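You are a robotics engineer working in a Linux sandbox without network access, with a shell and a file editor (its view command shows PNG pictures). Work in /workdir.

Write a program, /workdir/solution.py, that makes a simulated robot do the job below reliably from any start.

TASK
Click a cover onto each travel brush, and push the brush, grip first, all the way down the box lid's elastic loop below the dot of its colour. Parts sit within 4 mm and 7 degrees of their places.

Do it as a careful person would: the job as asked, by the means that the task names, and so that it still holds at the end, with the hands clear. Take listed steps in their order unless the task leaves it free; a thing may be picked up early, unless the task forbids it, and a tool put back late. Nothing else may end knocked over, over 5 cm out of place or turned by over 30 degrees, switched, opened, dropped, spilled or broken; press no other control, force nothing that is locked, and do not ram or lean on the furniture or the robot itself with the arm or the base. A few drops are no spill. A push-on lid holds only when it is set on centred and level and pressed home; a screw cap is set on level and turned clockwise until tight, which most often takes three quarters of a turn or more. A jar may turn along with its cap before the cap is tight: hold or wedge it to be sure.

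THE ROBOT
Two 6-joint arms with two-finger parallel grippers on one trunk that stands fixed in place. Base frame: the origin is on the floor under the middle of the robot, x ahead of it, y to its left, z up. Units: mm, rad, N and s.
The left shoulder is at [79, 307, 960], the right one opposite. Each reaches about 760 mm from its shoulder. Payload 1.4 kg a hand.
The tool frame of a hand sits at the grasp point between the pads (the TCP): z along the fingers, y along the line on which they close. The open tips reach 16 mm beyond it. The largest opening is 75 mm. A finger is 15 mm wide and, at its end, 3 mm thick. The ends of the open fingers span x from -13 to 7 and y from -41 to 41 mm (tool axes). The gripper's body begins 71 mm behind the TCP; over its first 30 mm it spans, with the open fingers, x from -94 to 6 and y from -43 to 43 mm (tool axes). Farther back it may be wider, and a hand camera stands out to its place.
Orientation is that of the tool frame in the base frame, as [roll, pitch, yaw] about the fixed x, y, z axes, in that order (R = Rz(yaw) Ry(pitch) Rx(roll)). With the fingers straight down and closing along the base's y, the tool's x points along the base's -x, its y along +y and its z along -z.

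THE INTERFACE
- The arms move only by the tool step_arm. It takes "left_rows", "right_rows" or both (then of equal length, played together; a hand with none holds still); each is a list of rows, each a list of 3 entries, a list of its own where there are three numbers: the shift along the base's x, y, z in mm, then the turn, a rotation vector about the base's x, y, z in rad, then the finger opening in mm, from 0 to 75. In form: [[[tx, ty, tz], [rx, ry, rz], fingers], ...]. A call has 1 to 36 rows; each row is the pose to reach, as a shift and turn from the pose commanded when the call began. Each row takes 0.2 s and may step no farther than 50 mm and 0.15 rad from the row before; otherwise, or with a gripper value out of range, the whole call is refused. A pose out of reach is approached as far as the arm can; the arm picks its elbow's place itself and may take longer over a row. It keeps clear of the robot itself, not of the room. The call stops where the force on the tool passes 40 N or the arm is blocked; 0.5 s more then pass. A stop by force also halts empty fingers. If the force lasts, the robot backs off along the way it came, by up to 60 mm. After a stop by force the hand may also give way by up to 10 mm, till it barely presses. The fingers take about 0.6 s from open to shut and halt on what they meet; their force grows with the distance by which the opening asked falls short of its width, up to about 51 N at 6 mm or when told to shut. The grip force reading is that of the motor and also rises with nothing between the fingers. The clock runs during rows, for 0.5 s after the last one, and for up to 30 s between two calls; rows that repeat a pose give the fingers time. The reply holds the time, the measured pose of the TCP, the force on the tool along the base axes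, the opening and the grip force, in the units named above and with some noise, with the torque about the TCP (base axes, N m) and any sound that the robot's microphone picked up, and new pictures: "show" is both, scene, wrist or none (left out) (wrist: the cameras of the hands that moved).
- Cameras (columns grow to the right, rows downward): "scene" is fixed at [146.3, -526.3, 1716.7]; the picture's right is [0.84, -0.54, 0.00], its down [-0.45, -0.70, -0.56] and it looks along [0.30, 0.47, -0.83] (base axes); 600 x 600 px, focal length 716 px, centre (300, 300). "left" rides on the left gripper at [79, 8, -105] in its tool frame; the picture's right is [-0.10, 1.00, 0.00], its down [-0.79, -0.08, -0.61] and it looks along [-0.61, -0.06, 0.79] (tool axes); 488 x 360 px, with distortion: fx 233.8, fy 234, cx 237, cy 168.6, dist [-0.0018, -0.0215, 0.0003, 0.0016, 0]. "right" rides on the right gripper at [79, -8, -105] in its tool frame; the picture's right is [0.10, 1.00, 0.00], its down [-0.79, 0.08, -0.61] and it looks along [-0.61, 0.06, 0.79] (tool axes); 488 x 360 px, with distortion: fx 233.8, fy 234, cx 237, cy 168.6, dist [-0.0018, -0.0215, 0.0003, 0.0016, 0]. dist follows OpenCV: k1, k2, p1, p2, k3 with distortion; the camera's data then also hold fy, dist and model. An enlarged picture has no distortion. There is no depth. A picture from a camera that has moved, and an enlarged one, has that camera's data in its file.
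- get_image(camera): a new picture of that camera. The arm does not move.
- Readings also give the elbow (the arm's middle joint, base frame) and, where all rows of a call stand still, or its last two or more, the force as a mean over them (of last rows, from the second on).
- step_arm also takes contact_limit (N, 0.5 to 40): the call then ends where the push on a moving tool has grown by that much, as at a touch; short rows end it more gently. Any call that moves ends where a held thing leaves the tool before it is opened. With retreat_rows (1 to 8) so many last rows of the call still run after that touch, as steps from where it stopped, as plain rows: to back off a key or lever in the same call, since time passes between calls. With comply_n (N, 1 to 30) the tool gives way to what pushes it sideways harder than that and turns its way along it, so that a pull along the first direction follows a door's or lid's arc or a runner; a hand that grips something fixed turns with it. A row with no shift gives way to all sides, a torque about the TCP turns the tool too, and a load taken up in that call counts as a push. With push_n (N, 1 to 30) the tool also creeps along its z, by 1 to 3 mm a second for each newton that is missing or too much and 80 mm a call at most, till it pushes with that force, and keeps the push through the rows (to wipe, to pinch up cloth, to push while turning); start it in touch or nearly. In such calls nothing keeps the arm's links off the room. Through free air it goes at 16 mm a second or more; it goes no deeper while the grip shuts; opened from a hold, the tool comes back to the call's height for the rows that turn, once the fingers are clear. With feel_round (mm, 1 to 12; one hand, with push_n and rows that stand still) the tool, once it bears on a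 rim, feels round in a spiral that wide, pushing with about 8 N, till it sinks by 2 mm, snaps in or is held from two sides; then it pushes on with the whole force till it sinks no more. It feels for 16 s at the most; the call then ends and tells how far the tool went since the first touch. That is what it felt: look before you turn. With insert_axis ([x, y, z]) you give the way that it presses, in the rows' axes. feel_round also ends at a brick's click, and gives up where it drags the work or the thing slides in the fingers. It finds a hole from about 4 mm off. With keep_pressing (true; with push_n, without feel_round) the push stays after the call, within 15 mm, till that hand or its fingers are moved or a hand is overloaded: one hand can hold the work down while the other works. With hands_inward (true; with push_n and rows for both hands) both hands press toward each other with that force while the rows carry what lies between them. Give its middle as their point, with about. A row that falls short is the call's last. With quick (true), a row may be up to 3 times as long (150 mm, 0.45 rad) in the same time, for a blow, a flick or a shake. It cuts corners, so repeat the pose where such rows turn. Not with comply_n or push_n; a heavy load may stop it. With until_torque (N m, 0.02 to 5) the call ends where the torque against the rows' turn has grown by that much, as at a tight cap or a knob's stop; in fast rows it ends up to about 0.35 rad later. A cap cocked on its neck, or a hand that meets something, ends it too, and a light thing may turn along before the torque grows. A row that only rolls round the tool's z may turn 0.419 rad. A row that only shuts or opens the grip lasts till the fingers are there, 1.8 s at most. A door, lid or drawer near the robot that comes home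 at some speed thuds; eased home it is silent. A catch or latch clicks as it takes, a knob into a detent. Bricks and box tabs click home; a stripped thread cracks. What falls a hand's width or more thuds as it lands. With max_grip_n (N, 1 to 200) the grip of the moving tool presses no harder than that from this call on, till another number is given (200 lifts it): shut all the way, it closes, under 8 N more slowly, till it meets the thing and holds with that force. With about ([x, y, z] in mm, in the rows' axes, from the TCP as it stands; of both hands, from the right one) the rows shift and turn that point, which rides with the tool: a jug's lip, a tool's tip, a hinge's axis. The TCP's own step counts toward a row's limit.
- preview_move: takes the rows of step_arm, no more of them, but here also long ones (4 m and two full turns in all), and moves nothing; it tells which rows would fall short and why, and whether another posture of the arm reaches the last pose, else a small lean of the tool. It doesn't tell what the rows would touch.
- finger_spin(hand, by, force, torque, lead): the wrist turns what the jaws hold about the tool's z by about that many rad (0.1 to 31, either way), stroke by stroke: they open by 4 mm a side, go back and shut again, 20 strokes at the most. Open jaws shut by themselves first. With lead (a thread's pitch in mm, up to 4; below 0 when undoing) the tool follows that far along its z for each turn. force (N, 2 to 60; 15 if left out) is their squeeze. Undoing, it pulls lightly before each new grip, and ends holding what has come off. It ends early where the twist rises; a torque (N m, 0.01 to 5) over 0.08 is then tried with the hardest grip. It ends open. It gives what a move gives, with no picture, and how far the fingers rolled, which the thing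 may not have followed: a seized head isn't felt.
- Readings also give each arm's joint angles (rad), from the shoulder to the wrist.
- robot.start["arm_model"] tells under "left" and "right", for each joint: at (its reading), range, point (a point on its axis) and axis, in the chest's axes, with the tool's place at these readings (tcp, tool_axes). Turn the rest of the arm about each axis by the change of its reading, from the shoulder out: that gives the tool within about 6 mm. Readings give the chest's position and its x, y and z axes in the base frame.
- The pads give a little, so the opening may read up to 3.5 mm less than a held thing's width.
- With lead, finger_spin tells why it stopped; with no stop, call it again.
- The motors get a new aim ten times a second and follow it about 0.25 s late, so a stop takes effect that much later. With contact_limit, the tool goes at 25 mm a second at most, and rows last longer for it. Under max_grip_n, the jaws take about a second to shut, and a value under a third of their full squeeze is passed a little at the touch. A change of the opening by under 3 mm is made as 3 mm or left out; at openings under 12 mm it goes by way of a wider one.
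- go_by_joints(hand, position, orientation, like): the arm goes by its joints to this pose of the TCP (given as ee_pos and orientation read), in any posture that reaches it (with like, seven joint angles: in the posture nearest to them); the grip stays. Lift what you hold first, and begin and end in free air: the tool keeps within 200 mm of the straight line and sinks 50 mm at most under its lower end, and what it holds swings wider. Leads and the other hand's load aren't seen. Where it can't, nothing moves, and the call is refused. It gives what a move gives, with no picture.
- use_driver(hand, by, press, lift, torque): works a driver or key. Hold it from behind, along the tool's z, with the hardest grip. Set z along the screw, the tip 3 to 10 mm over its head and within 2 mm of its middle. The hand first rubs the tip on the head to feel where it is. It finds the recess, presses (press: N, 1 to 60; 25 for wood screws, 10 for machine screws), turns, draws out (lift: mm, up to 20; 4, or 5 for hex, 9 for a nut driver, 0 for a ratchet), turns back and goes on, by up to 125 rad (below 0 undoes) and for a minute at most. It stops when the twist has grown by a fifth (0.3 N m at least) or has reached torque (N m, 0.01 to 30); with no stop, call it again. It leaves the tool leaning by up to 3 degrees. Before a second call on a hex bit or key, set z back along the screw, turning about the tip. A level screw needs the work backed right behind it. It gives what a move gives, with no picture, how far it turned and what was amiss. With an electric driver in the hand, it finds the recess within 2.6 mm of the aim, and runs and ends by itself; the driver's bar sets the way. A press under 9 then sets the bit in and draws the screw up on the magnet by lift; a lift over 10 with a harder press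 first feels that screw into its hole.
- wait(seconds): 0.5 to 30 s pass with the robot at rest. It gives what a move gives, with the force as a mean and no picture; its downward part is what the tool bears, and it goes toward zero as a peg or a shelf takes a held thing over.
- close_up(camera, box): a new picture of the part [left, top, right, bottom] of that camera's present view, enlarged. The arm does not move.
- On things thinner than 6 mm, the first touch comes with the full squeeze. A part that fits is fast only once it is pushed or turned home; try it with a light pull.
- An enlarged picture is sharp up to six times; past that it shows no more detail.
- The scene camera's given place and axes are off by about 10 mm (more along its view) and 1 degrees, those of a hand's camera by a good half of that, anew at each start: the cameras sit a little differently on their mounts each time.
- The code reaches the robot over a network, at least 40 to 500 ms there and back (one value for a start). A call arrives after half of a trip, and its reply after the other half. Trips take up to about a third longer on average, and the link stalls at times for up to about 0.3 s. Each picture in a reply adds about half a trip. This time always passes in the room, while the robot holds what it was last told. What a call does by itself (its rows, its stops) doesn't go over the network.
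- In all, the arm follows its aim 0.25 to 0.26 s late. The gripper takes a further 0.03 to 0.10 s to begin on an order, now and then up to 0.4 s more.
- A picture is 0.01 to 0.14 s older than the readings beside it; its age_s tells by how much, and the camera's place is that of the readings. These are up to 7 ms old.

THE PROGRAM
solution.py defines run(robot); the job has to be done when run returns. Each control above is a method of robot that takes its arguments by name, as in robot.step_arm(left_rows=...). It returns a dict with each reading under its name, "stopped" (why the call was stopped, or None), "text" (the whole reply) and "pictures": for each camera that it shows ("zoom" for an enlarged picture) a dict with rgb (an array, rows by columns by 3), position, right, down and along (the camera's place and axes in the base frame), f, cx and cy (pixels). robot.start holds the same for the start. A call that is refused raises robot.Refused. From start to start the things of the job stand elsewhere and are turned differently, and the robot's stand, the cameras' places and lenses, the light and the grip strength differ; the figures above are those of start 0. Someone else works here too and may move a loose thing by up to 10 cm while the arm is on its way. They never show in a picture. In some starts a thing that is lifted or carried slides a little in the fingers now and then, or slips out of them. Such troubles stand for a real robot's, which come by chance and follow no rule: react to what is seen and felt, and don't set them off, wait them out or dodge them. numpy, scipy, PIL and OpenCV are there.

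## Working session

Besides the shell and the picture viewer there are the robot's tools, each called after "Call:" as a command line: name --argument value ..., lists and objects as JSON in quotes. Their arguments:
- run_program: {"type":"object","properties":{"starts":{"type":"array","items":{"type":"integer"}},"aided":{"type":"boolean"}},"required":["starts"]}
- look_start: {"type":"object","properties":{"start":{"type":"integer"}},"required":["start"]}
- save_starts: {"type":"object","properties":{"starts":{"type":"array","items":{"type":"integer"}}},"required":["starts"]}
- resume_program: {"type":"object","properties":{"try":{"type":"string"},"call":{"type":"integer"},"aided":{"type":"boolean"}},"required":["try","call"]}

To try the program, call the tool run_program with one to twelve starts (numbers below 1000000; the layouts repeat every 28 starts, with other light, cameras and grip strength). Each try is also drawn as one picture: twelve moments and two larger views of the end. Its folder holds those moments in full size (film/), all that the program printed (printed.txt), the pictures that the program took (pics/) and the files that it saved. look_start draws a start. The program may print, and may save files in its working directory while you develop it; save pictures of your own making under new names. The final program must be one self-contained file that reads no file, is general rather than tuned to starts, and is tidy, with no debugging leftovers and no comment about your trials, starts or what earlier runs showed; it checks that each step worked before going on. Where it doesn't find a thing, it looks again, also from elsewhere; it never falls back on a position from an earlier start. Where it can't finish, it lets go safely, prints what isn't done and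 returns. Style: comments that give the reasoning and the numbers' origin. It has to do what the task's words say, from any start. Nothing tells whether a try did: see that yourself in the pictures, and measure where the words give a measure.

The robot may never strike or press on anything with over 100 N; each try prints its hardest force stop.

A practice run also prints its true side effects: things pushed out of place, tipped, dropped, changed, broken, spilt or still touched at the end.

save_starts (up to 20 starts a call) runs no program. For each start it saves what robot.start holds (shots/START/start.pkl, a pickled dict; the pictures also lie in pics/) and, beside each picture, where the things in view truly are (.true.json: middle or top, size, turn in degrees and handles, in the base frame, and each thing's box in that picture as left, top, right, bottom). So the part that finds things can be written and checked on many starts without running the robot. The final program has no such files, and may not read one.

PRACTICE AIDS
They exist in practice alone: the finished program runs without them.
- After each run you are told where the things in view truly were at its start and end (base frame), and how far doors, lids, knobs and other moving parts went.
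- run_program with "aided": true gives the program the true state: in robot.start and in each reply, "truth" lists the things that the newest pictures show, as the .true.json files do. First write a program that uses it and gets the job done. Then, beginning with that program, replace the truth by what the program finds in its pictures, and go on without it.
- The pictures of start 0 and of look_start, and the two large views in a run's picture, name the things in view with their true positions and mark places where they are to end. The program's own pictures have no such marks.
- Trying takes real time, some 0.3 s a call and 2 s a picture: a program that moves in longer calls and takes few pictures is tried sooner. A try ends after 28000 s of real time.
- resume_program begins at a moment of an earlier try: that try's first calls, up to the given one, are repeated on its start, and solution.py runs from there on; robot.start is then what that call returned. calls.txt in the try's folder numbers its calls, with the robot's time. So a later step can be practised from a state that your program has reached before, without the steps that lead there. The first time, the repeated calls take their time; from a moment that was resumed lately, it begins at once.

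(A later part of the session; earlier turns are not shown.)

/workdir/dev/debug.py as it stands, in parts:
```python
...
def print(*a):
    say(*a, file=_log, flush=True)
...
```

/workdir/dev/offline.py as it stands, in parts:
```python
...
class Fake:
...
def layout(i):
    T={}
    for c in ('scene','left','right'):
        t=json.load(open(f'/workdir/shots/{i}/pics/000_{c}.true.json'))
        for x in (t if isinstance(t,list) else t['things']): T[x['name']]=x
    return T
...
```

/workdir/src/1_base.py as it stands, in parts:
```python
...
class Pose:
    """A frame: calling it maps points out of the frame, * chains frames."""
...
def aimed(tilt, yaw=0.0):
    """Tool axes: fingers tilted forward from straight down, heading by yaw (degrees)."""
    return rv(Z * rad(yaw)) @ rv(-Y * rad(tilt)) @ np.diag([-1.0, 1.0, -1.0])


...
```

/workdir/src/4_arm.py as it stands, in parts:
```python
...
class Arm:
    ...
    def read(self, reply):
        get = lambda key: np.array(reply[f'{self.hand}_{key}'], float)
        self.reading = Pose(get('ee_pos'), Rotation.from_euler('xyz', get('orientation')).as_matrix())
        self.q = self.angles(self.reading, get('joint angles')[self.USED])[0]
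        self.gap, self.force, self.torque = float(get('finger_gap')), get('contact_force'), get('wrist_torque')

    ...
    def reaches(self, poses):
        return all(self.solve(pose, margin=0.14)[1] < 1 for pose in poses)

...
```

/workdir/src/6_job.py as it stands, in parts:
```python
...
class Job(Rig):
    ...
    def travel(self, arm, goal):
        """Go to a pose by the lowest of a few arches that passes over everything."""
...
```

```bash
cd /workdir && cat src/5_rig.py src/6_job.py
```

```text
class Rig:
    def __init__(self, robot):
        self.robot, self.est = robot, Estimate()
        self.left, self.right = Arm(self, 'left'), Arm(self, 'right')
        self.est.add('table', 740, [8.0])
        self.est.add('slope', rad(35), [0.03])
        for name in ('lid', 'stand', 'pegs'):
            self.est.add(name, 0, [50, 50, 0.3])
        self.holds = {'stand': ['brush'] * 4, 'pegs': ['cover'] * 4}

    def call(self, name, **arguments):
        reply = getattr(self.robot, name)(**arguments)
        if 'left_ee_pos' in reply:
            self.left.read(reply)
            self.right.read(reply)
        return reply

    def note(self, *a):
        pass

    def frame(self, name):
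        x, y, yaw = self.est[name]
        pose = Pose([x, y, self.est['table'][0]], rv(Z * yaw))
        return pose * Pose(HINGE * Z, rv(-Y * self.est['slope'][0])) if name == 'lid' else pose

    def model(self, name):
        if name == 'lid':
            return draw_lid
        return lambda sketch: (draw_stand if name == 'stand' else draw_pegs)(sketch, self.holds[name])

    def corners(self, name):
        spans = ((0, 219), (-88, 88), (0,)) if name == 'lid' else ((-35, 35), (-85, 85), (0, 100))
        return self.frame(name)([(x, y, z) for x in spans[0] for y in spans[1] for z in spans[2]])

    def sight(self, arm, name, wide=False, view=None):
        """Look at a thing from where the hand is and take the sight in."""
        about = np.array([90.0, 0, 0] if name == 'lid' else [0, 0, 35.0])
        view = view or arm.look(self.corners(name), 45 if wide else 12)
        if arm.load:
            view.hide(arm.part()([(x, y, h) for x in (-8, 8) for y in (-7, 7) for h in (-3, LENGTH[arm.load])]))
        pose = self.frame(name)
        ray = pose(about) - view.cam.p
        scale = view.f / norm(ray)
        if wide:
            variants = [np.r_[ray * d, Z * rad(a)] for d in (-0.08, -0.04, 0, 0.04, 0.08) for a in range(-24, 25, 4)]
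        else:
            variants = [np.r_[ray * d, Z * rad(a)] for d in (-0.03, 0, 0.03) for a in (-3, 0, 3)]
        fit = locate([view], self.model(name), pose, about, [40, 40, 40, 0.1, 0.1, 0.3],
                     min(120, (50 if wide else 20) * scale), variants, 8 if wide else 3)
        self.note(name, [view], self.model(name), fit)
        if fit.score < 0.55:
            return None
        far = arm.reading.minus(arm.seen_from)
        keep = np.exp(-(norm(far[:3]) + 200 * norm(far[3:])) / 100)
        self.est.fade(arm.hand + ' wobble', keep, arm.WOBBLE * np.sqrt(1.02 - keep ** 2))
        arm.seen_from = arm.reading
        self.est.fade(name, 1, [0.15, 0.15, 0.001])
        miss = lambda: fit.pose.minus(view.cam * arm.camera(view.q).inv() * self.frame(name), about)
        noise = fit.cov + np.diag([0.2] * 3 + [0.002] * 3) ** 2
        self.note('miss', miss())
        if not self.est.update(miss, noise, 6.0):
            self.est.reset(name, [*fit.pose.p[:2], np.arctan2(fit.pose.R[1, 0], fit.pose.R[0, 0])], [30, 30, 0.2])
            if not self.est.update(miss, noise, 7.0):
                return None
        return fit

    def candidates(self, view, name):
        """Places and turns where the top view shows wood of the thing's colour and size."""
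        cell, height = 4.0, HINGE if name == 'lid' else 20.0
        x, y = np.meshgrid(np.arange(100, 900, cell), np.arange(-600, 600, cell))
        uv = view.project(np.stack([x, y, 0 * x + self.est['table'][0] + height], -1))
        r, _, b = np.moveaxis(view.sample(view.rgb, uv).astype(float) + 4, -1, 0)
        seen, warmth = view.sees(uv), np.log(r / b)
        wood = seen * np.where(warmth > np.percentile(warmth[seen], 30) + 0.25, 1.0, -1.0)
        long, wide = (420, 176) if name == 'lid' else (70, 170)
        found = []
        for yaw in rad(np.arange(-48, 49, 6)):
            i, j = np.meshgrid(*[np.arange(-60, 61) * cell] * 2)
            u, v = i * np.cos(yaw) + j * np.sin(yaw), j * np.cos(yaw) - i * np.sin(yaw)
            out = np.maximum(abs(u) - long / 2, abs(v) - wide / 2)
            inside, ring = out < 0, (out > 6) & (out < 30)
            fill = cv2.filter2D(wood, -1, inside / inside.sum() - ring / ring.sum(), borderType=cv2.BORDER_CONSTANT)
            for k in zip(*np.nonzero((fill == cv2.dilate(fill, np.ones((21, 21)))) & (fill > 0.3))):
                found.append((fill[k], x[k], y[k], yaw))
        best = []
        for _, *at in sorted(found, reverse=True):
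            if all(norm(np.subtract(at, other)[:2]) > 70 for other in best):
                best.append(at)
        self.note('wood', wood, best)
        return best[:4]

    def search(self, arm, name):
        """From where the hand is, try each place that might be the thing."""
        for at in self.candidates(arm.look(), name):
            self.est.reset(name, at, [40, 40, 0.3])
            if self.sight(arm, name, wide=True):
                return True
        return False


def spread_in(R, deviations):
    """Covariance of a pose from six deviations along and about the axes R."""
    B = np.kron(np.eye(2), R)
    return B @ np.diag(np.square(deviations)) @ B.T


def slant(seat):
    """Angle in degrees between the fingers and a held part's lower end."""
    return np.degrees(np.arctan2(-seat.R[0, 2], -seat.R[2, 2]))


def seated(angle, height, at):
    """A part's frame in the tool frame: its point at this height lies at the tool point `at`."""
    R = aimed(angle).T
    return Pose(at - R @ (height * Z), R)


def upright(point, yaw, axis=Z):
    """A part's frame at this point, with z along the axis and x as near the heading yaw as may be."""
    y = unit(np.cross(axis, rv(Z * rad(yaw)) @ X))
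    return Pose(point, np.c_[np.cross(y, axis), y, axis])


def hue(view, points):
    r, g, b = np.median(view.sample(view.rgb, view.project(points)).astype(float), 0)
    return np.arctan2(np.sqrt(3) * (g - b), 2 * r - g - b)


class Job(Rig):
    PARK = {'left': Pose([260, 380, 1010], aimed(5, 10)), 'right': Pose([300, -320, 1010], aimed(5))}
    MEETING = Pose([330, -20, 985], rv(Z * rad(55)) @ rv(Y * rad(50))) * Pose(-58 * Z)

    def __init__(self, robot):
        super().__init__(robot)
        self.known, self.hues, self.looped = set(), [None] * 4, set()

    # ---- Moving among the things

    def clearance(self, arm, q):
        """The least height of the hand and its load above what stands under them."""
        points = [(0, y, 14) for y in (-20, 20)] + [(x, y, z) for y in (-35, 35) for x, z in ((-68, -33), (-94, -71), (6, -60))]
        points = np.r_[points, arm.mount.p + [[14, 0, 0], [0, 0, 14]]]
        if arm.load:
            points = np.r_[points, arm.seat(np.outer([0, 0.3, 0.6, 1], Z) * LENGTH[arm.load])]
        points = arm.pose(q)(points)
        tops = np.zeros(len(points))
        for name, height in (('stand', 140), ('pegs', 100)):
            if name in self.known:
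                x, y, _ = abs(self.frame(name).inv()(points)).T
                tops = np.maximum(tops, np.where((x < 28) & (y < 88), height, 35 * ((x < 50) & (y < 100))))
        if 'lid' in self.known:
            x, y, _ = ((points - self.frame('lid').p) @ rv(Z * self.est['lid'][2])).T
            tops = np.maximum(tops, ((abs(y) < 103) & (x > -235) & (x < 215)) * (HINGE + 0.7 * np.clip(x, 0, 180)))
        return (points[:, 2] - self.est['table'][0] - tops).min()

    def travel(self, arm, goal):
        """Go to a pose by the lowest of a few arches that passes over everything."""
        end, miss = arm.solve(goal)
        if miss > 3:
            raise Trouble(f'the {arm.hand} arm cannot reach')
        need = min(20, self.clearance(arm, arm.q) - 2, self.clearance(arm, end) - 2)
        here = arm.pose()
        for rise in range(0, 201, 25):
            level = min(here.p[2], goal.p[2]) + rise
            over = [arm.solve(pose + Z * (level - pose.p[2]), q)[0] for pose, q in ((here, arm.q), (goal, end)) if level > pose.p[2]]
            corners = [arm.q, *over, end]
            if all(self.clearance(arm, a + (b - a) * s) >= need
                   for a, b in zip(corners, corners[1:]) for s in np.linspace(0, 1, 16)):
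                break
        arm.swing(corners[1:])

    def park(self, arm):
        if norm(arm.pose().p - self.PARK[arm.hand].p) > 30:
            self.travel(arm, self.PARK[arm.hand])

    def regard(self, arm, point, distance, side=0, steepest=20):
        """Bring the hand's camera to where it sees a point well clear of the fingers, from as
        steeply above as the arm reaches."""
        yaw = arm.heading(point) + side
        for lean in range(steepest, 86, 5):
            R = aimed(lean - 20, yaw)
            goal = Pose(point - distance * aimed(lean, yaw)[:, 2] - R @ arm.mount.p, R)
            if arm.reaches([goal]) and self.clearance(arm, arm.solve(goal)[0]) > 15:
                return self.travel(arm, goal)
        raise Trouble(f'the {arm.hand} hand cannot get a view')

    # ---- Looking

    def find(self, name):
        """Search for a thing from above, from several places if need be."""
        self.known.discard(name)
        arm = self.left if name == 'stand' else self.right
        y = {'stand': 200, 'pegs': -280, 'lid': -40}[name]
        for dx, dy, tilt in ((0, 0, 5), (-50, -80, 0), (70, 0, 14), (0, 90, 5), (0, -120, 8)):
            arm.opening = arm.opening if arm.load else 75
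            self.travel(arm, Pose([310 + dx, y + dy, 1030], aimed(tilt)))
            if self.search(arm, name):
                self.known.add(name)
                return
        raise Trouble(f'the {name} was not found')

    def check(self, arm, name):
        """Look at a thing again before the hand comes closer: it may have been moved."""
        before = self.corners(name)
        fit = self.sight(arm, name) or self.sight(arm, name, wide=True)
        if not fit:
            self.known.discard(name)
        if not fit or norm(self.corners(name) - before).max() > 20:
            raise Trouble(f'the {name} is not where it was')
        return fit

    def measure(self, arm, kind, pose, height, deviations, low=0.0, axes=None):
        """Fit a part that should be near this pose; deviations hold for its point at this height."""
        view = arm.look(pose(np.outer([low, LENGTH[kind]], Z)), 10 + 2 * max(deviations[:3]))
        if arm.load and axes is None:
            view.hide(arm.part()([(x, y, h) for x in (-7, 7) for y in (-7, 7) for h in (-1, LENGTH[arm.load])]))
        model = lambda sketch: draw_part(sketch, kind, low)
        turns = [np.r_[0, 0, 0, pose.R[:, 1] * deviations[4] * s] for s in (-1, 0, 1)]
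        span = min(100, 3 * max(deviations[:3]) * view.f / norm(pose(height * Z) - view.cam.p))
        fit = locate([view], model, pose, height * Z, spread_in(pose.R, deviations), span, turns)
        self.note(kind, [view], model, fit, 'moved', fit.pose.minus(pose, height * Z) @ np.kron(np.eye(2), pose.R) * [1, 1, 1, 57, 57, 57])
        fit.view = view
        return fit

    def check_load(self, arm):
        """See how the part lies in the fingers now; the pads leave it free only in their plane."""
        if arm.gap < 7:
            raise Trouble(f'the {arm.hand} hand is empty')
        height = arm.seat.inv()([0, 0, 5])[2]
        for deviations in ([1.5, 0.4, 3, 0.01, 0.03, 0.001], [5, 0.5, 9, 0.015, 0.15, 0.001]):
            fit = self.measure(arm, arm.load, arm.part(), height, deviations, axes=True)
            if fit.score > 0.55:
                seat = arm.pose().inv() * fit.pose
                arm.seat = Pose(seat.p, aimed(slant(seat)).T)
                self.note('seat', arm.seat(height * Z), slant(seat).round(1))
                return fit
        raise Trouble(f'the part in the {arm.hand} hand was not seen')

    # ---- The steps

    def slot(self, name, k, height):
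        return self.frame(name)(place(k) + height * Z)

    def take_top(self, arm, name, k, angle, yaw):
        """Grip the cover that stands at place k by its top."""
        foot, kind, low = (PEG_FOOT, 'cover', 0) if name == 'pegs' else (STAND_FOOT + 1, 'covered', STAND_TOP - STAND_FOOT)
        seat = seated(angle, LENGTH[kind] - 20, np.array([-1, 0, 4.0]))
        goal = lambda: upright(self.slot(name, k, foot), yaw) * seat.inv()
        arm.opening = 28
        self.travel(arm, goal() * Pose([20, 0, -60]) + 30 * Z)
        self.check(arm, name)
        arm.line(goal() * Pose([0, 0, -32]))
        self.check(arm, name)
        fit = self.measure(arm, kind, goal() * seat, 0, [0.7, 0.7, 2, 0.02, 0.02, 0.001], low)
        if fit.share('cover')[0] < 0.5:
            raise Trouble('no cover stands there')
        part = upright(fit.pose.p, yaw, fit.pose.R[:, 2])
        arm.line(part * seat.inv(), 8)
        arm.settle(part * seat.inv(), mm=1.0)
        arm.grip(0)
        if arm.gap < 7:
            raise Trouble('the grip missed')
        arm.load, arm.seat = 'cover', seat * Pose((LENGTH[kind] - COVER) * Z)

    def lift(self, arm, begin, free, height):
        """Draw a part straight up: slowly till it is free, as the light blocks follow any pull aside."""
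        for dz in range(10, free + 10, 10):
            arm.line(begin + dz * Z, 2.5)
        arm.line(begin + height * Z, 10)

    def over_brush(self, k, height, yaw, seat):
        return upright(self.slot('stand', k, height), yaw) * seat.inv()

    def within_reach(self, arm, k, seat):
        yaw = arm.heading(self.slot('stand', k, 0))
        return arm.reaches([self.over_brush(k, h, yaw, seat) for h in (58, 125)])

    def brushes(self):
        """The bare brushes in the stand, the farthest from the right arm first."""
        far = lambda k: -norm(self.slot('stand', k, 0) - self.right.points[0])
        return sorted((k for k in range(4) if self.holds['stand'][k] == 'brush'), key=far)

    def fetch_cover(self):
        arm = self.right
        k = max(k for k in range(4) if self.holds['pegs'][k])
        row = np.degrees(self.est['pegs'][2])
        yaw = np.clip(arm.heading(self.slot('pegs', k, 0)), row - 12, row + 12)
        seats = {angle: seated(angle, COVER - 20, np.array([-1, 0, 4.0])) for angle in (40, 35, 45, 30, 50, 55)}
        angles = [a for a, seat in seats.items() if arm.reaches(
            [upright(self.slot('pegs', k, PEG_FOOT), yaw) * seat.inv() * Pose([0, 0, -back]) for back in (0, 60)])]
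        plans = [a for j in self.brushes() for a in angles if self.within_reach(arm, j, seats[a])]
        if not plans:
            raise Trouble('no brush is within reach of the right arm')
        self.take_top(arm, 'pegs', k, plans[0], yaw)
        self.holds['pegs'][k] = None
        self.lift(arm, arm.pose(), 26, 110)
        self.check_load(arm)

    def set_cover(self, arm):
        """Lower the held cover over the farthest bare brush that this arm reaches."""
        k = next((k for k in self.brushes() if self.within_reach(arm, k, arm.seat)), None)
        if k is None:
            raise Trouble(f'no brush is within reach of the {arm.hand} arm')
        yaw = arm.heading(self.slot('stand', k, 0))
        back = -rv(Z * rad(yaw)) @ X
        self.travel(arm, self.over_brush(k, 135, yaw, arm.seat) + back * (10 + 1.6 * slant(arm.seat)))
        self.check(arm, 'stand')
        self.check_load(arm)
        arm.line(self.over_brush(k, 122, yaw, arm.seat) + back * 15, 12)
        self.check_load(arm)
        fit = self.measure(arm, 'brush', upright(self.slot('stand', k, STAND_FOOT), yaw), 80, [1.5, 1.5, 2, 0.015, 0.015, 0.001], 22)
        if fit.score < 0.3:
            raise Trouble('the brush was not seen')
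        goal = lambda h: upright(fit.pose([0, 0, h - STAND_FOOT]), yaw) * arm.seat.inv()
        arm.line(goal(116), 6)
        arm.settle(goal(116), arm.seat.p)
        for h in (100, 88, 76, 64):
            arm.line(goal(h), 3)
            arm.settle(goal(h), arm.seat.p, 1.2, 1.5, 2)
            self.note('down', h, arm.part().p - goal(h)(arm.seat.p), arm.force)
            if arm.force[2] > 8 or arm.part().p[2] > goal(h + 5)(arm.seat.p)[2]:
                arm.line(goal(135), 5)
                raise Trouble('the cover did not go over the brush')
        self.holds['stand'][k] = 'covered'
        if arm is self.left:
            arm.line(goal(58), 2)
            return self.click(k)
        arm.load = None
        arm.grip(28)
        arm.line(arm.pose() * Pose([0, 0, -45]), 10)
        self.park(arm)

    def take_cover(self):
        """The left hand takes the cover that rests on a brush, to click it there or to pass it on."""
        arm, k = self.left, self.holds['stand'].index('covered')
        yaw = arm.heading(self.slot('stand', k, 0))
        reach = lambda a: all(self.within_reach(arm, j, seated(a, COVER - 20, 4 * Z)) for j in [k] + self.brushes())
        self.take_top(arm, 'stand', k, next((a for a in (20, 25, 30, 35) if reach(a)), 40), yaw)
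        self.holds['stand'][k] = 'brush'
        if self.brushes()[0] == k:
            return self.click(k)
        self.lift(arm, arm.pose(), 30, 70)
        self.identify(arm, k)

    def click(self, k):
        """Press the gripped cover home, harder step by step, then lift it with its brush."""
        arm = self.left
        rest, begin = arm.q, arm.pose()
        for force in (8, 14, 19, 24, 28, 32):
            q = arm.solve(begin + Z * (arm.pose().p[2] - begin.p[2] - 1))[0]
            reply = arm.send([q + arm.strain(q, -force * Z)] * 4)
            self.note('press', force, arm.force, arm.pose().p - begin.p)
            if 'snap' in reply['text']:
                break
        arm.send([arm.command + (rest - arm.command) * s for s in (0.3, 0.6, 0.8, 1, 1)])
        self.holds['stand'][k] = 'brush'
        self.lift(arm, begin, 26, 120)
        self.identify(arm, k)

    def identify(self, arm, k):
        """Did the brush come up with the cover? Only a cover that has clicked lifts it."""
        seat = arm.seat * Pose(-GRIP * Z)
        fit = self.measure(arm, 'covered', arm.pose() * seat, 100, [2, 0.4, 5, 0.01, 0.05, 0.001], axes=True)
        if arm.gap > 7 and fit.share('grip')[0] > 0.55:
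            arm.load, arm.seat, self.holds['stand'][k] = 'covered', seat, None
        self.check_load(arm)

    def at_loop(self, k, u, n, seat):
        """The tool pose that lays the brush along the lid, its butt u from the hinge, n off its face."""
        return self.frame('lid') * Pose(place(k, LOOP_PITCH) + [u, 0, n], rv(Y * np.pi / 2)) * seat.inv()

    def loop_for(self, fit):
        """The loop under the dot whose hue is nearest to the grip's."""
        own = hue(fit.view, fit.pose(np.outer(np.arange(10, 40), Z)))
        k = int(np.argmax(np.cos(np.array(self.hues) - own)))
        self.note('hue', np.degrees(own), np.degrees(self.hues), k)
        return k

    def hand_over(self):
        left, right = self.left, self.right
        self.travel(left, self.MEETING * Pose(R=rv(Z * rad(-80))) * left.seat.inv())
        k = self.loop_for(self.check_load(left))
        seats = [seated(angle, 58, 9.0 * Z) for angle in range(90, 121, 4)]
        seat = next((s for s in seats if right.reaches([self.at_loop(k, u, n, s) for u, n in ((0, -7), (58, -7), (60, 25))])), None)
        if seat is None:
            raise Trouble('the loop is out of reach')
        facing = lambda pose: upright(pose.p, 55, pose.R[:, 2])
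        part, right.opening = facing(left.part()), 28
        self.travel(right, part * seat.inv() * Pose([0, 0, -90]))
        for back in (30, 0):
            fit = self.measure(right, 'covered', part, 58, [2.5, 2.5, 4, 0.025, 0.025, 0.001])
            if fit.score < 0.5:
                raise Trouble('the brush in the left hand was not seen')
            part = facing(fit.pose)
            right.line(part * seat.inv() * Pose([0, 0, -back]), 10)
        for _ in range(2):
            right.settle(part * seat.inv(), TIP, 0.8, 1.5)
            fit = self.measure(right, 'covered', part, 58, [1.5, 1.5, 4, 0.015, 0.015, 0.001])
            miss, part = norm(fit.pose(58 * Z) - part(58 * Z)), facing(fit.pose)
            if miss < 1.2:
                break
        right.grip(0)
        if right.gap < 7:
            right.grip(28)
            right.line(right.pose() * Pose([0, 0, -60]), 10)
            raise Trouble('the right hand missed the brush')
        seen = right.pose().inv() * part
        right.load, right.seat, left.load = 'covered', Pose(seen.p * [1, 0, 1], aimed(slant(seen)).T), None
        left.grip(34)
        left.line(left.pose() + 50 * part.R[:, 2], 12)
        self.park(left)

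    def push_in(self):
        arm = self.right
        k = self.loop_for(self.check_load(arm))
        goal = lambda u, n: self.at_loop(k, u, n, arm.seat)
        butt = lambda: self.frame('lid').inv()(arm.part().p) - place(k, LOOP_PITCH)
        self.travel(arm, goal(40, 75))
        self.check(arm, 'lid')
        arm.line(goal(50, 20), 12)
        self.check_load(arm)
        self.check(arm, 'lid')
        tips = arm.seat.inv()([[6, 0, 15], [-5, 0, 15]])[:, 0].max()
        level = FLOOR + max(RADIUS + 0.8, tips + 0.3)
        arm.line(goal(48, level + 3), 4)
        arm.settle(goal(47, level + 1), arm.seat.p, 1.0)
        self.check_load(arm)
        self.check(arm, 'lid')
        arm.settle(goal(46, level), arm.seat.p, 0.8, rounds=5)
        self.note('mouth', butt(), level, arm.force)
        ahead = 0.0
        for u in (36, 28, 18, WALL, WALL - 3, WALL - 6):
            arm.line(goal(u - ahead, level), 2)
            self.note('push', u, butt(), arm.force @ self.frame('lid').R)
            ahead = np.clip(ahead + butt()[0] - max(u, WALL), 0, 8)
        arm.send([arm.q] * 3)
        part, arm.load = arm.part(), None
        arm.grip(24)
        arm.line(arm.pose() + self.frame('lid').R @ [-10, 0, 55], 6)
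        self.looped.add(k)
        self.check(arm, 'lid')
        fit = self.measure(arm, 'covered', part, 30, [0.7, 1.5, 5, 0.04, 0.01, 0.001])
        rod = self.frame('lid').inv() * fit.pose
        self.note('RESULT', k, rod.p - place(k, LOOP_PITCH), np.degrees(rod.R[1:, 2]))

    def prepare(self):
        for arm, y in ((self.left, 200), (self.right, -280)):
            arm.opening = 75
            for dy, tilt in ((0, 5), (40, 15), (-40, -5)):
                self.travel(arm, Pose([310, y + dy, 1030], aimed(tilt)))
                if arm.calibrate():
                    break
            else:
                raise Trouble('the fingertips were not seen')

    def read_dots(self):
        arm = self.right
        dots = lambda: self.frame('lid')([place(k, LOOP_PITCH) + [DOT, 0, FLOOR] for k in range(4)])
        disc = np.array([(x, y, 0) for x in (-2, 0, 2) for y in (-2, 0, 2)])
        for side in (0, -15, 15):
            self.regard(arm, self.frame('lid')([130, 0, 0]), 300, side)
            self.check(arm, 'lid')
            view = arm.look(dots())
            for k, dot in enumerate(dots()):
                spot = dot + disc @ self.frame('lid').R.T
                if view.sees(view.project(spot)).all():
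                    self.hues[k] = hue(view, spot)
            if None not in self.hues:
                return
        raise Trouble('the dots were not seen')

    def step(self):
        """Do the next thing that the state of the work calls for; False when nothing is left."""
        left, right = self.left, self.right
        for name in ('stand', 'pegs', 'lid'):
            if name not in self.known:
                self.park(right if name == 'stand' else left)
                self.find(name)
        if None in self.hues:
            self.read_dots()
        elif right.load:
            self.park(left)
            self.set_cover(right) if right.load == 'cover' else self.push_in()
        elif left.load:
            self.set_cover(left) if left.load == 'cover' else self.hand_over()
        elif 'covered' in self.holds['stand']:
            self.park(right)
            self.take_cover()
        elif self.brushes():
            self.fetch_cover()
        else:
            return False
        return True
```

```bash
cd /workdir && cat dev/debug.py dev/e4.py dev/build.sh dev/res.py dev/offline.py
```

```text
import pickle, time
np.set_printoptions(precision=2, suppress=True, linewidth=200)
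_log = open('log.txt', 'w'); say = print
def print(*a):
    say(*a, file=_log, flush=True)
def overlay(view, model, pose, scale=1.5):
    im = cv2.resize(view.rgb, None, fx=scale, fy=scale, interpolation=cv2.INTER_CUBIC).copy()
    fr = cv2.resize(view.free, im.shape[1::-1], interpolation=cv2.INTER_NEAREST)
    cv2.drawContours(im, cv2.findContours(fr, cv2.RETR_LIST, cv2.CHAIN_APPROX_NONE)[0], -1, (0, 160, 255), 1)
    if model is not None:
        P, uv, n, tag = trace(view, model, pose)
        if len(P):
            d, g = seek(view, uv, n, 2)
            for p, dd, gg in zip(uv, d, g):
                cv2.circle(im, tuple(((p + .5) * scale * 8 - 4).astype(int)), 9, (0, 255, 0) if abs(dd) < 1.2 and gg > .04 else (255, 0, 255), -1, cv2.LINE_AA, 3)
    return im
class DebugRig(Job):
    hist = []; sights = []
    count = 0; calls = 0; last = None; truth = None; quiet = False
    def call(self, name, **k):
        self.calls += 1
        r = Rig.call(self, name, **k)
        if 'left_ee_pos' in r: self.last = r; self.hist.append((self.calls, name, *[(a.q, a.command, a.force, a.torque, a.gap) for a in (self.left, self.right)]))
        if r.get('truth'): self.truth = r['truth']
        for s in r['text'].split('\n'):
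            if any(w in s.lower() for w in ('click', 'sound', 'thud', 'short', 'stopp', 'slid', 'slip', 'heard')): print('   TEXT', self.calls, s[:300])
        return r
    def save(self, name, im):
        self.count += 1
        cv2.imwrite(f'{self.count:03d}_{name}.jpg', np.ascontiguousarray(im[..., ::-1]), [1, 90])
    def note(self, name, *a):
        if name == 'miss': print('      miss', a[0][:3], np.degrees(a[0][3:])); return
        if name == 'wood': self.save(name, np.dstack([(a[0] * 120 + 128).astype(np.uint8)] * 3)); print('   wood', np.array(a[1])[:4].round(2).tolist()); return
        if isinstance(a[0], list) and a[0] and isinstance(a[0][0], View):
            views, model, fit = a[:3]
            self.save(name, np.hstack([overlay(v, model, fit.pose) for v in views]))
            pickle.dump(([(dict(rgb=v.rgb, f=v.f, cx=v.centre[0] + .5, cy=v.centre[1] + .5), v.cam.p, v.cam.R, v.free, getattr(v, 'q', None)) for v in views], fit.pose.p, fit.pose.R, fit.cov, fit.score), open(f'{self.count:03d}_{name}.pkl', 'wb'))
            print(f'   [{self.count:03d} c{self.calls}] {name} score {fit.score:.2f} n {len(fit.hits)} at', fit.pose.p, 'sd', np.sqrt(np.diag(fit.cov))[:3], *a[3:]); return
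        print('  ', f'c{self.calls}', name, *a)
    def sight(self, arm, name, wide=False, view=None):
        cam = arm.camera(); mount = arm.mount; fit = Job.sight(self, arm, name, wide, view)
        if fit: 
            rel = cam.inv() * fit.pose; B = np.kron(np.eye(2), cam.R.T)
            self.sights.append((self.calls, arm.hand, name, arm.q, rel.p, rel.R, B @ fit.cov @ B.T, fit.score, mount.p, mount.R))
        return fit
    def snap(self, arm, name, points=None, margin=20):
        self.save(name, overlay(arm.look(points, margin), None, None))
    def scene(self, name, P, size=200):
        c = self.robot.start['pictures']['scene']; d = np.array(P) - c['position']; z = d @ c['along']
        u = c['cx'] + c['f'] * (d @ c['right']) / z; v = c['cy'] + c['f'] * (d @ c['down']) / z; h = size / 2 * c['f'] / z
        u = np.clip(u, h, 600 - h); v = np.clip(v, h, 600 - h)
        self.save(name, self.call('close_up', camera='scene', box=[float(x) for x in (u - h, v - h, u + h, v + h)])['pictures']['zoom']['rgb'])
    def tell(self, *words):
        self.call('get_image', camera='scene')
        for t in self.truth or []:
            if any(w in t['name'] for w in words): print('      TRUE', t['name'], t.get('centre'), 'tilt', t.get('tilt'), 'yaw', t.get('yaw'), t.get('foot_top_z'), t.get('now', ''))
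    def state(self):
        for k in self.est.slices:
            s = self.est.slices[k]; m = 1000 if 'zero' in k or 'sag' in k or 'mount' in k else 1
            print('   ', k, self.est[k] * m, '+-', np.sqrt(np.diag(self.est.cov))[s] * m)
def finish(g):
    pickle.dump((g.hist, g.sights, {k: v for k, v in g.robot.start.items()}), open('hist.pkl', 'wb'))

for _n in ('fetch_cover', 'set_cover', 'take_cover', 'click', 'hand_over', 'push_in', 'read_dots', 'find'):
    def _wrap(f, n):
        def w(self, *a, **k):
            print(f'== {n} c{self.calls} t{self.last["clock"] if self.last else 0}', *[getattr(x, 'hand', x) for x in a], self.holds); return f(self, *a, **k)
        return w
    setattr(DebugRig, _n, _wrap(getattr(Job, _n), _n))
def run(robot):
    g = DebugRig(robot)
    try:
        g.prepare(); n = 0
        while True:
            try:
                if not g.step(): break
            except Trouble as why:
                print('TROUBLE', why, g.calls); say('TROUBLE', why, g.calls); n += 1
                g.scene('trouble', [400, 0, 800], 700); g.snap(g.left, 'L'); g.snap(g.right, 'R'); g.tell('')
                if n > 1 or 'not where' not in str(why): break
        g.park(g.right); g.state()
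    finally:
        finish(g)
#!/bin/bash
# build.sh exp.py : sources + debug + experiment -> solution.py
cd /workdir; cat src/[1-8]*.py dev/debug.py "$@" > solution.py; python3 -m py_compile solution.py
import sys,glob,re
for d in sorted(glob.glob(f'/workdir/runs/{sys.argv[1]}*')):
    print(d.split('/')[-1])
    for l in open(d+'/log.txt'):
        if any(w in l for w in ('RESULT','TROUBLE','Error')) or ('TEXT' in l and 'heard: snap' not in l): print('  ',l.strip()[:200])
import glob,pickle,json,sys
src=''.join(open(f).read() for f in sorted(glob.glob('/workdir/src/[1-8]*.py')))
exec(src)
np.set_printoptions(precision=2,suppress=True,linewidth=200)
class Fake:
    def __init__(s,i): s.start=pickle.load(open(f'/workdir/shots/{i}/start.pkl','rb'))
def layout(i):
    T={}
    for c in ('scene','left','right'):
        t=json.load(open(f'/workdir/shots/{i}/pics/000_{c}.true.json'))
        for x in (t if isinstance(t,list) else t['things']): T[x['name']]=x
    return T
def rig(i):
    g=Rig(Fake(i)); T=layout(i)
    if 'walnut sketch box' in T: c=T['walnut sketch box']['centre']; g.est.reset('lid',[c[0]+110,c[1],0],[1,1,1])
    for n,k in (('stand','drilled brush stand'),('pegs','cover peg block')):
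        if k in T: t=T[k]; g.est.reset(n,[*t['centre'][:2],rad(t['yaw']+90)],[1,1,1])
    return g
```

```bash
cd /workdir && cat dev/common.py dev/e3.py; ls runs | tail; ls runs/012* | head -80; ls shots | head -40
```

```text
def rodmodel(kind, step=1.5):
    if kind == 'cover': return lambda s: s.rod((0, 0, 0), COVER_PROFILE, 'side', [(0, RADIUS, -1), (COVER, 4.0, 1)], step)
    if kind == 'brush': return lambda s: s.rod((0, 0, 0), cut(BRUSH_PROFILE, 22), 'side', [], step)
    if kind == 'both': return lambda s: s.rod((0, 0, 0), [(0, RADIUS), (GRIP + 76.5, RADIUS), (GRIP + COVER, 4.0)], 'side', [(0, RADIUS, -1), (GRIP + COVER, 4.0, 1)], step)
def turned(R, dev):
    B = np.kron(np.eye(2), R); return B @ np.diag(np.square(dev)) @ B.T
def heading(arm, p): d = p - arm.points[0]; return np.degrees(np.arctan2(d[1], d[0]))
def grasp(point, alpha, yaw, at=(0, 0, 3)):
    R = aimed(alpha, yaw); return Pose(point - R @ np.array(at, float), R)
def held(g, arm, kind, guess, h):
    """guess: rod in tool frame"""
    L = COVER if kind == 'cover' else COVER + GRIP
    pose = arm.pose() * guess
    view = arm.look(pose([[0, 0, 0], [0, 0, L]]), 14); T = arm.pose()
    n = T.R[:, 1]; a = pose.R[:, 2]
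    S = turned(np.c_[np.cross(n, a), n, a], [4, .5, 6, .015, .1, .001])
    fit = locate([view], rodmodel(kind), pose, [0, 0, h], S, 40, [np.r_[0, 0, 0, n * rad(x)] for x in (-6, 0, 6)])
    r = T.inv() * fit.pose
    g.note('held', [view], rodmodel(kind), fit, 'in hand', r([0, 0, h]), 'alpha', np.degrees(np.arctan2(-r.R[0, 2], -r.R[2, 2])).round(1), 'side', np.degrees(r.R[1, 2]).round(1), 'sd deg', np.degrees(np.sqrt(n @ fit.cov[3:, 3:] @ n)).round(2))
    return r
def setup(robot):
    g = DebugRig(robot); L, R = g.left, g.right
    for arm, y in ((L, 200), (R, -260)):
        arm.opening = 75
        arm.swing(Pose([310, y, 1010], aimed(5)))
        print('calibrated', arm.calibrate(), arm.mount.p)
    print(g.search(L, 'stand'), g.search(R, 'pegs'))
    L.swing(Pose([300, 330, 1010], aimed(5))); g.sight(L, 'stand')
    R.swing(Pose([330, g.frame('stand').p[1] / 2 + g.frame('pegs').p[1] / 2, 1010], aimed(8)))
    print(g.search(R, 'lid'))
    g.sight(R, 'pegs'); g.sight(R, 'stand')
    return g, L, R
def show(arm, tag): 
    print('   ', tag, 'c%d' % arm.rig.calls, arm.pose().p, 'F', arm.force, 'T', arm.torque, 'gap', arm.gap, 'grip', arm.rig.last[arm.hand + '_gripper_force'], 'lead', (1000 * (arm.command - arm.q)).round())
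def inrod(alpha, h, spin, at):
    Rr = aimed(alpha, spin); return Pose(Z * h - Rr @ np.array(at, float), Rr)
def first_brush(g, L, R, k=3, j=0):
    alpha = 40
    P = lambda h: g.frame('pegs')(place(k) + Z * h)
    yaw = heading(R, P(0)); R.opening = 34
    G = lambda: grasp(P(PEG_FOOT + COVER - 20), alpha, yaw)
    R.swing(G() * Pose([0, 0, -50]) + [-30, 0, 60]); g.sight(R, 'pegs')
    R.line(G() * Pose([0, 0, -30])); g.sight(R, 'pegs')
    R.line(G()); R.settle(G())
    R.grip(0)
    inhand = R.pose().inv() * Pose(P(PEG_FOOT)); T = R.pose()
    R.line(T + Z * 30, step=3); R.line(T + Z * 130)
    g.holds['pegs'][k] = None
    B = lambda h: g.frame('stand')(place(j) + Z * h)
    yaw = heading(R, B(0))
    def G(h):
        Rr = aimed(np.degrees(np.arctan2(-inhand.R[0, 2], -inhand.R[2, 2])), yaw)
        return Pose(B(h) - Rr @ inhand.p, Rr)
    back = -np.array([np.cos(rad(yaw)), np.sin(rad(yaw)), 0])
    R.swing(G(150) + back * 120); g.sight(R, 'stand')
    R.line(G(120) + back * 70); g.sight(R, 'stand')
    R.line(G(116)); R.settle(G(116), inhand.p)
    for h in (100, 85, 70):
        R.line(G(h), step=3); R.settle(G(h), inhand.p, 1.0, rounds=2)
    R.grip(34)
    R.line(R.pose() * Pose([0, 0, -50])); R.swing(Pose([300, -250, 1010], aimed(10)))
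    g.holds['stand'][j] = 'covered'
    alpha = 20; yaw = heading(L, B(0)); L.opening = 34
    G = lambda: grasp(B(137 - 20), alpha, yaw, (-2, 0, 5))
    back = -np.array([np.cos(rad(yaw)), np.sin(rad(yaw)), 0])
    L.swing(G() + back * 50 + Z * 70); g.sight(L, 'stand')
    L.line(G() + Z * 30 + back * 10); g.sight(L, 'stand')
    L.line(G()); L.settle(G()); L.grip(0)
    q0 = L.q.copy(); T = L.pose(); inhand = T.inv() * Pose(B(STAND_FOOT + 1))
    for F in (8, 14, 19, 24, 28, 32):
        q = L.solve(T + Z * (L.pose().p[2] - T.p[2] - 1))[0]
        r = L.send([q + L.strain(q, -Z * F)] * 4); show(L, f'press {F}')
        if 'snap' in r['text']: print(r['text'], r.keys()); break
    L.send([L.command + (q0 - L.command) * s for s in (.3, .6, .8, 1, 1)]); show(L, 'unloaded')
    for dz in (3, 12, 28):
        L.line(T + Z * dz, step=2); show(L, f'lift {dz}')
    L.line(T + Z * 150); g.holds['stand'][j] = None
    return inhand
def run(robot):
    g, L, R = setup(robot)
    inhand = first_brush(g, L, R)
    rod = Pose([330, -20, 985], rv(Z * rad(55)) @ rv(Y * rad(50))) * Pose([0, 0, -58])
    a = np.degrees(np.arctan2(-inhand.R[0, 2], -inhand.R[2, 2]))
    Lg = Pose(rod.p - rod.R @ aimed(a, -80) @ inhand.p, rod.R @ aimed(a, -80))
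    L.swing(Lg); inhand = held(g, L, 'both', inhand, 100)
    def seen():
        pose = L.pose() * inhand
        view = R.look(pose([[0, 0, 0], [0, 0, 100]]), 14)
        for b in hand_bodies(L.gap): view.hide(L.pose()(b), 8)
        fit = locate([view], rodmodel('both'), pose, [0, 0, 58], [3, 3, 3, .03, .03, .03], 50)
        g.note('rod', [view], rodmodel('both'), fit, 'vs left', fit.pose.minus(pose, [0, 0, 58]))
        return fit.pose
    alpha = 92; AT = (0, 0, 9)
    def G(p):
        zz = p.R[:, 2]; yy = unit(np.cross(zz, rod.R[:, 0])); return Pose(p.p, np.c_[np.cross(yy, zz), yy, zz]) * inrod(alpha, 58, 0, AT)
    p = L.pose() * inhand; R.opening = 30
    R.swing(G(p) * Pose([0, 0, -90])); p = seen()
    R.line(G(p) * Pose([0, 0, -25])); p = seen()
    R.line(G(p)); print(R.settle(G(p))); p = seen(); print(R.settle(G(p))); p = seen()
    g.snap(L, 'handL', p([0, 0, 58]), 50); g.scene('hand', p([0, 0, 58]), 350)
    R.grip(0); show(R, 'gripped'); show(L, 'L'); inR = R.pose().inv() * p
    L.grip(34); show(R, 'alone'); g.snap(L, 'handL', p([0, 0, 58]), 30)
    L.line(L.pose() + p.R[:, 2] * 50); L.swing(Pose([300, 250, 1010], aimed(5)))
    inR = held(g, R, 'both', inR, 58); g.tell('green', 'cover'); print((R.pose() * inR)([[0, 0, 48], [0, 0, 84]]))
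    k = 1
    def G(u, n, lean=0):
        a = np.degrees(np.arctan2(-inR.R[0, 2], -inR.R[2, 2])); F = g.frame('lid')
        Rr = F.R @ aimed(a - 90 + lean)
        return Pose(F(place(k, LOOP_PITCH) + [u, 0, n]) - Rr @ inR.p, Rr)
    R.swing(G(70, 90)); g.sight(R, 'lid')
    R.line(G(60, 20)); g.sight(R, 'lid'); inR = held(g, R, 'both', inR, 58)
    def rep(t): 
        F = g.frame('lid').inv(); r = F * R.pose() * inR; show(R, t)
        print('        butt', r.p - place(k, LOOP_PITCH), 'dir', np.degrees(r.R[1:, 2]), 'tips', (F * R.pose())([[6, 0, 14], [-5, 0, 14]])[:, 2])
    R.line(G(56, 0), step=5); R.settle(G(56, 0), inR.p); g.sight(R, 'lid'); R.settle(G(56, 0), inR.p); rep('above')
    for n in (-3, -5, -6.5):
        R.settle(G(56, n), inR.p, rounds=4); rep(f'n {n}')
    g.snap(R, 'mouth', G(56, -6)(inR.p), 25); g.scene('mouth', G(56, -6)(inR.p), 160); g.tell('green')
    for u in (48, 43, 38, 33, 26, 18, 10, 5, 0):
        R.line(G(u, -7), step=2); rep(f'u {u}')
        if u in (38, 18, 0): g.snap(R, 'in', G(30, -6)(inR.p), 30); g.tell('green', 'box')
    R.settle(G(8, -7), rounds=2); R.grip(24); R.line(R.pose() + g.frame('lid').R[:, 2] * 60, step=5); g.sight(R, 'lid')
    g.tell('green', 'cover', 'box')
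008_start24
009_start0
010_start0
010_start11
011_start0
012_start0
013_start0
013_start26
014_start0
014_start26
001_fingers.jpg
001_fingers.pkl
002_fingers.jpg
002_fingers.pkl
003_fingers.jpg
003_fingers.pkl
004_fingers.jpg
004_fingers.pkl
005_wood.jpg
006_stand.jpg
006_stand.pkl
007_wood.jpg
008_pegs.jpg
008_pegs.pkl
009_pegs.jpg
009_pegs.pkl
010_stand.jpg
010_stand.pkl
011_wood.jpg
012_lid.jpg
012_lid.pkl
013_pegs.jpg
013_pegs.pkl
014_stand.jpg
014_stand.pkl
015_pegs.jpg
015_pegs.pkl
016_pegs.jpg
016_pegs.pkl
017_stand.jpg
017_stand.pkl
018_stand.jpg
018_stand.pkl
019_stand.jpg
019_stand.pkl
020_stand.jpg
020_stand.pkl
021_held.jpg
021_held.pkl
022_rod.jpg
022_rod.pkl
023_rod.jpg
023_rod.pkl
024_rod.jpg
024_rod.pkl
025_rod.jpg
025_rod.pkl
026_handL.jpg
027_hand.jpg
028_handL.jpg
029_held.jpg
029_held.pkl
030_lid.jpg
030_lid.pkl
031_lid.jpg
031_lid.pkl
032_held.jpg
032_held.pkl
033_lid.jpg
033_lid.pkl
034_mouth.jpg
035_mouth.jpg
036_in.jpg
037_in.jpg
038_in.jpg
039_lid.jpg
039_lid.pkl
calls.txt
film
film.png
log.txt
pics
printed.txt
solution.py
0
1
10
11
12
13
14
15
16
17
18
19
2
20
21
22
23
24
25
26
27
3
4
5
6
7
8
9
```

View /workdir/start0/pics/000_scene.png

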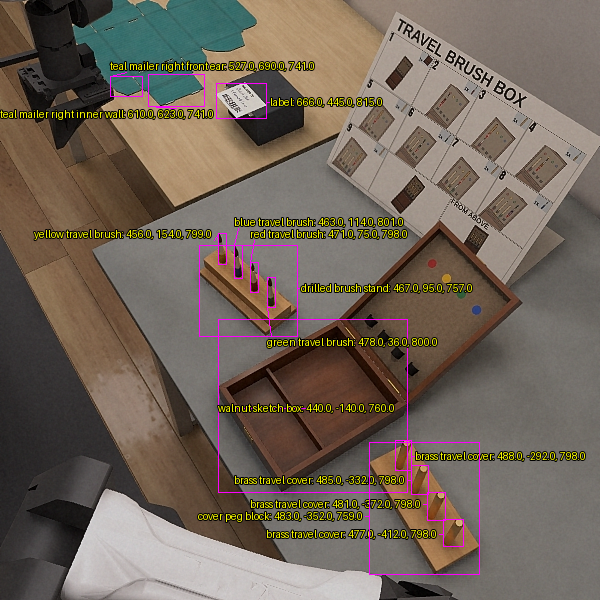

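```bash
cd /workdir && cat > /tmp/a.py <<'E'
exec(open('/workdir/dev/offline.py').read())
for i in range(28):
    T=layout(i); s=''
    for k in ('walnut sketch box','drilled brush stand','cover peg block'):
        t=T.get(k); s+= f"{str(np.round(t['centre'][:2]))+' '+str(round(t['yaw'])):24s}" if t else ' '*24
    print(i,s)
g=Job(Fake(0))
for arm,ys in ((g.right,(-400,-280,-120,-40,50)),(g.left,(60,130,200,300))):
  for y in ys:
    for x in (230,270,310,380):
        print(arm.hand,x,y,[(z,next((t for t in range(-15,40,5) if arm.reaches([Pose([x,y,z],aimed(t))])),None)) for z in (970,990,1010,1030,1060)])
E
python3 /tmp/a.py
```

```text
0 [ 440. -140.] -90       [467.  95.] -80         [ 483. -352.] -95       
1 [ 340. -140.] -90                               [ 353. -379.] -86       
2 [290.  10.] -90         [329. 229.] -86         [ 297. -203.] -88       
3 [440. -40.] -90         [517. 194.] -82         [ 458. -271.] -76       
4 [390.  10.] -90         [427. 245.] -96                                 
5 [340.  10.] -90         [362. 227.] -101        [ 419. -230.] -105      
6 [340.  10.] -90         [398. 247.] -68         [ 378. -224.] -86       
7 [ 340. -140.] -90       [368.  80.] -101        [ 370. -352.] -87       
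8 [440. -90.] -90         [479. 123.] -77         [ 490. -310.] -116      
9 [340.  10.] -90         [368. 237.] -99         [ 363. -207.] -76       
10 [340.  60.] -90         [401. 296.] -102                                
11 [ 290. -140.] -90       [305.  79.] -100        [ 337. -365.] -67       
12 [440. -90.] -90         [488. 139.] -95         [ 482. -315.] -95       
13 [390.  10.] -90         [446. 237.] -95         [ 415. -226.] -68       
14 [390. -40.] -90         [458. 186.] -80         [ 447. -252.] -85       
15 [390.  10.] -90         [436. 238.] -97         [ 466. -207.] -96       
16 [340. -40.] -90         [412. 172.] -96         [ 375. -260.] -63       
17 [290. -90.] -90         [313. 145.] -83         [ 349. -324.] -96       
18 [440. -40.] -90         [507. 194.] -80         [ 459. -273.] -80       
19 [340.  10.] -90         [372. 250.] -67         [ 398. -218.] -106      
20 [290. -90.] -90         [354. 134.] -69         [ 356. -320.] -88       
21 [340.  10.] -90         [358. 244.] -96         [ 387. -209.] -75       
22 [390. -40.] -90         [442. 192.] -80         [ 452. -276.] -88       
23 [390.  10.] -90         [413. 243.] -84         [ 461. -213.] -88       
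24 [390.  10.] -90         [430. 229.] -87         [ 411. -209.] -81       
25 [440.  10.] -90         [483. 225.] -108        [ 505. -219.] -95       
26 [440.  10.] -90         [511. 233.] -90         [ 473. -230.] -74       
27 [490. -90.] -90         [547. 137.] -59         [ 536. -305.] -105      
right 230 -400 [(970, -10), (990, 0), (1010, 5), (1030, 15), (1060, 25)]
right 270 -400 [(970, -5), (990, 0), (1010, 5), (1030, 10), (1060, 20)]
right 310 -400 [(970, -5), (990, 0), (1010, 5), (1030, 10), (1060, 20)]
right 380 -400 [(970, 0), (990, 5), (1010, 10), (1030, 15), (1060, 20)]
right 230 -280 [(970, -5), (990, 0), (1010, 10), (1030, 15), (1060, 25)]
right 270 -280 [(970, -5), (990, 0), (1010, 5), (1030, 10), (1060, 20)]
right 310 -280 [(970, -5), (990, 0), (1010, 5), (1030, 10), (1060, 15)]
right 380 -280 [(970, 0), (990, 5), (1010, 10), (1030, 10), (1060, 20)]
right 230 -120 [(970, -10), (990, 0), (1010, 5), (1030, 15), (1060, 25)]
right 270 -120 [(970, -5), (990, 0), (1010, 5), (1030, 10), (1060, 20)]
right 310 -120 [(970, -5), (990, 0), (1010, 5), (1030, 15), (1060, 20)]
right 380 -120 [(970, 5), (990, 10), (1010, 10), (1030, 15), (1060, 20)]
right 230 -40 [(970, -5), (990, 0), (1010, 10), (1030, 15), (1060, 30)]
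right 270 -40 [(970, 0), (990, 5), (1010, 10), (1030, 15), (1060, 25)]
right 310 -40 [(970, 0), (990, 5), (1010, 10), (1030, 20), (1060, 25)]
right 380 -40 [(970, 10), (990, 15), (1010, 15), (1030, 20), (1060, 30)]
right 230 50 [(970, 5), (990, 15), (1010, 20), (1030, 30), (1060, None)]
right 270 50 [(970, 10), (990, 15), (1010, 20), (1030, 30), (1060, None)]
right 310 50 [(970, 15), (990, 20), (1010, 25), (1030, 30), (1060, None)]
right 380 50 [(970, 20), (990, 25), (1010, 30), (1030, 35), (1060, None)]
left 230 60 [(970, -5), (990, 0), (1010, 10), (1030, 15), (1060, 30)]
left 270 60 [(970, -5), (990, 5), (1010, 10), (1030, 15), (1060, 25)]
left 310 60 [(970, 0), (990, 5), (1010, 10), (1030, 15), (1060, 25)]
left 380 60 [(970, 5), (990, 10), (1010, 15), (1030, 20), (1060, 25)]
left 230 130 [(970, -10), (990, 0), (1010, 5), (1030, 15), (1060, 25)]
left 270 130 [(970, -5), (990, 0), (1010, 5), (1030, 10), (1060, 20)]
left 310 130 [(970, -5), (990, 0), (1010, 5), (1030, 10), (1060, 20)]
left 380 130 [(970, 5), (990, 5), (1010, 10), (1030, 15), (1060, 20)]
left 230 200 [(970, -10), (990, 0), (1010, 5), (1030, 15), (1060, 25)]
left 270 200 [(970, -5), (990, 0), (1010, 5), (1030, 10), (1060, 20)]
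left 310 200 [(970, -5), (990, 0), (1010, 5), (1030, 10), (1060, 20)]
left 380 200 [(970, 0), (990, 5), (1010, 10), (1030, 15), (1060, 20)]
left 230 300 [(970, -5), (990, 0), (1010, 10), (1030, 15), (1060, 25)]
left 270 300 [(970, -5), (990, 0), (1010, 5), (1030, 10), (1060, 20)]
left 310 300 [(970, -5), (990, 0), (1010, 5), (1030, 10), (1060, 15)]
left 380 300 [(970, 0), (990, 5), (1010, 10), (1030, 10), (1060, 20)]
```

```bash
cd /workdir && python3 - <<'E'
s=open('src/6_job.py').read()
s=s.replace('''    # ---- Looking
''','''    def hover(self, arm, x, y):
        """Bring the hand high over a spot, as steep as the wrist allows."""
        poses = [Pose([x, y, 1005], aimed(tilt)) for tilt in range(0, 31, 5)]
        self.travel(arm, next((pose for pose in poses if arm.reaches([pose])), poses[-1]))

    # ---- Looking
''')
s=s.replace('''        for dx, dy, tilt in ((0, 0, 5), (-50, -80, 0), (70, 0, 14), (0, 90, 5), (0, -120, 8)):
            arm.opening = arm.opening if arm.load else 75
            self.travel(arm, Pose([310 + dx, y + dy, 1030], aimed(tilt)))
''','''        for dx, dy in ((0, 0), (-70, -70), (70, 0), (-30, 90), (0, -130)):
            arm.opening = arm.opening if arm.load else 75
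            self.hover(arm, 300 + dx, y + dy)
''')
s=s.replace("y = {'stand': 200, 'pegs': -280, 'lid': -40}[name]","y = {'stand': 190, 'pegs': -280, 'lid': -50}[name]")
s=s.replace('''        for arm, y in ((self.left, 200), (self.right, -280)):
            arm.opening = 75
            for dy, tilt in ((0, 5), (40, 15), (-40, -5)):
                self.travel(arm, Pose([310, y + dy, 1030], aimed(tilt)))
''','''        for arm, y in ((self.left, 190), (self.right, -280)):
            arm.opening = 75
            for dx, dy in ((0, 0), (60, 40), (-50, -40)):
                self.hover(arm, 300 + dx, y + dy)
''')
open('src/6_job.py','w').write(s)
E
dev/build.sh dev/e4.py
```

```text
(no output)
```

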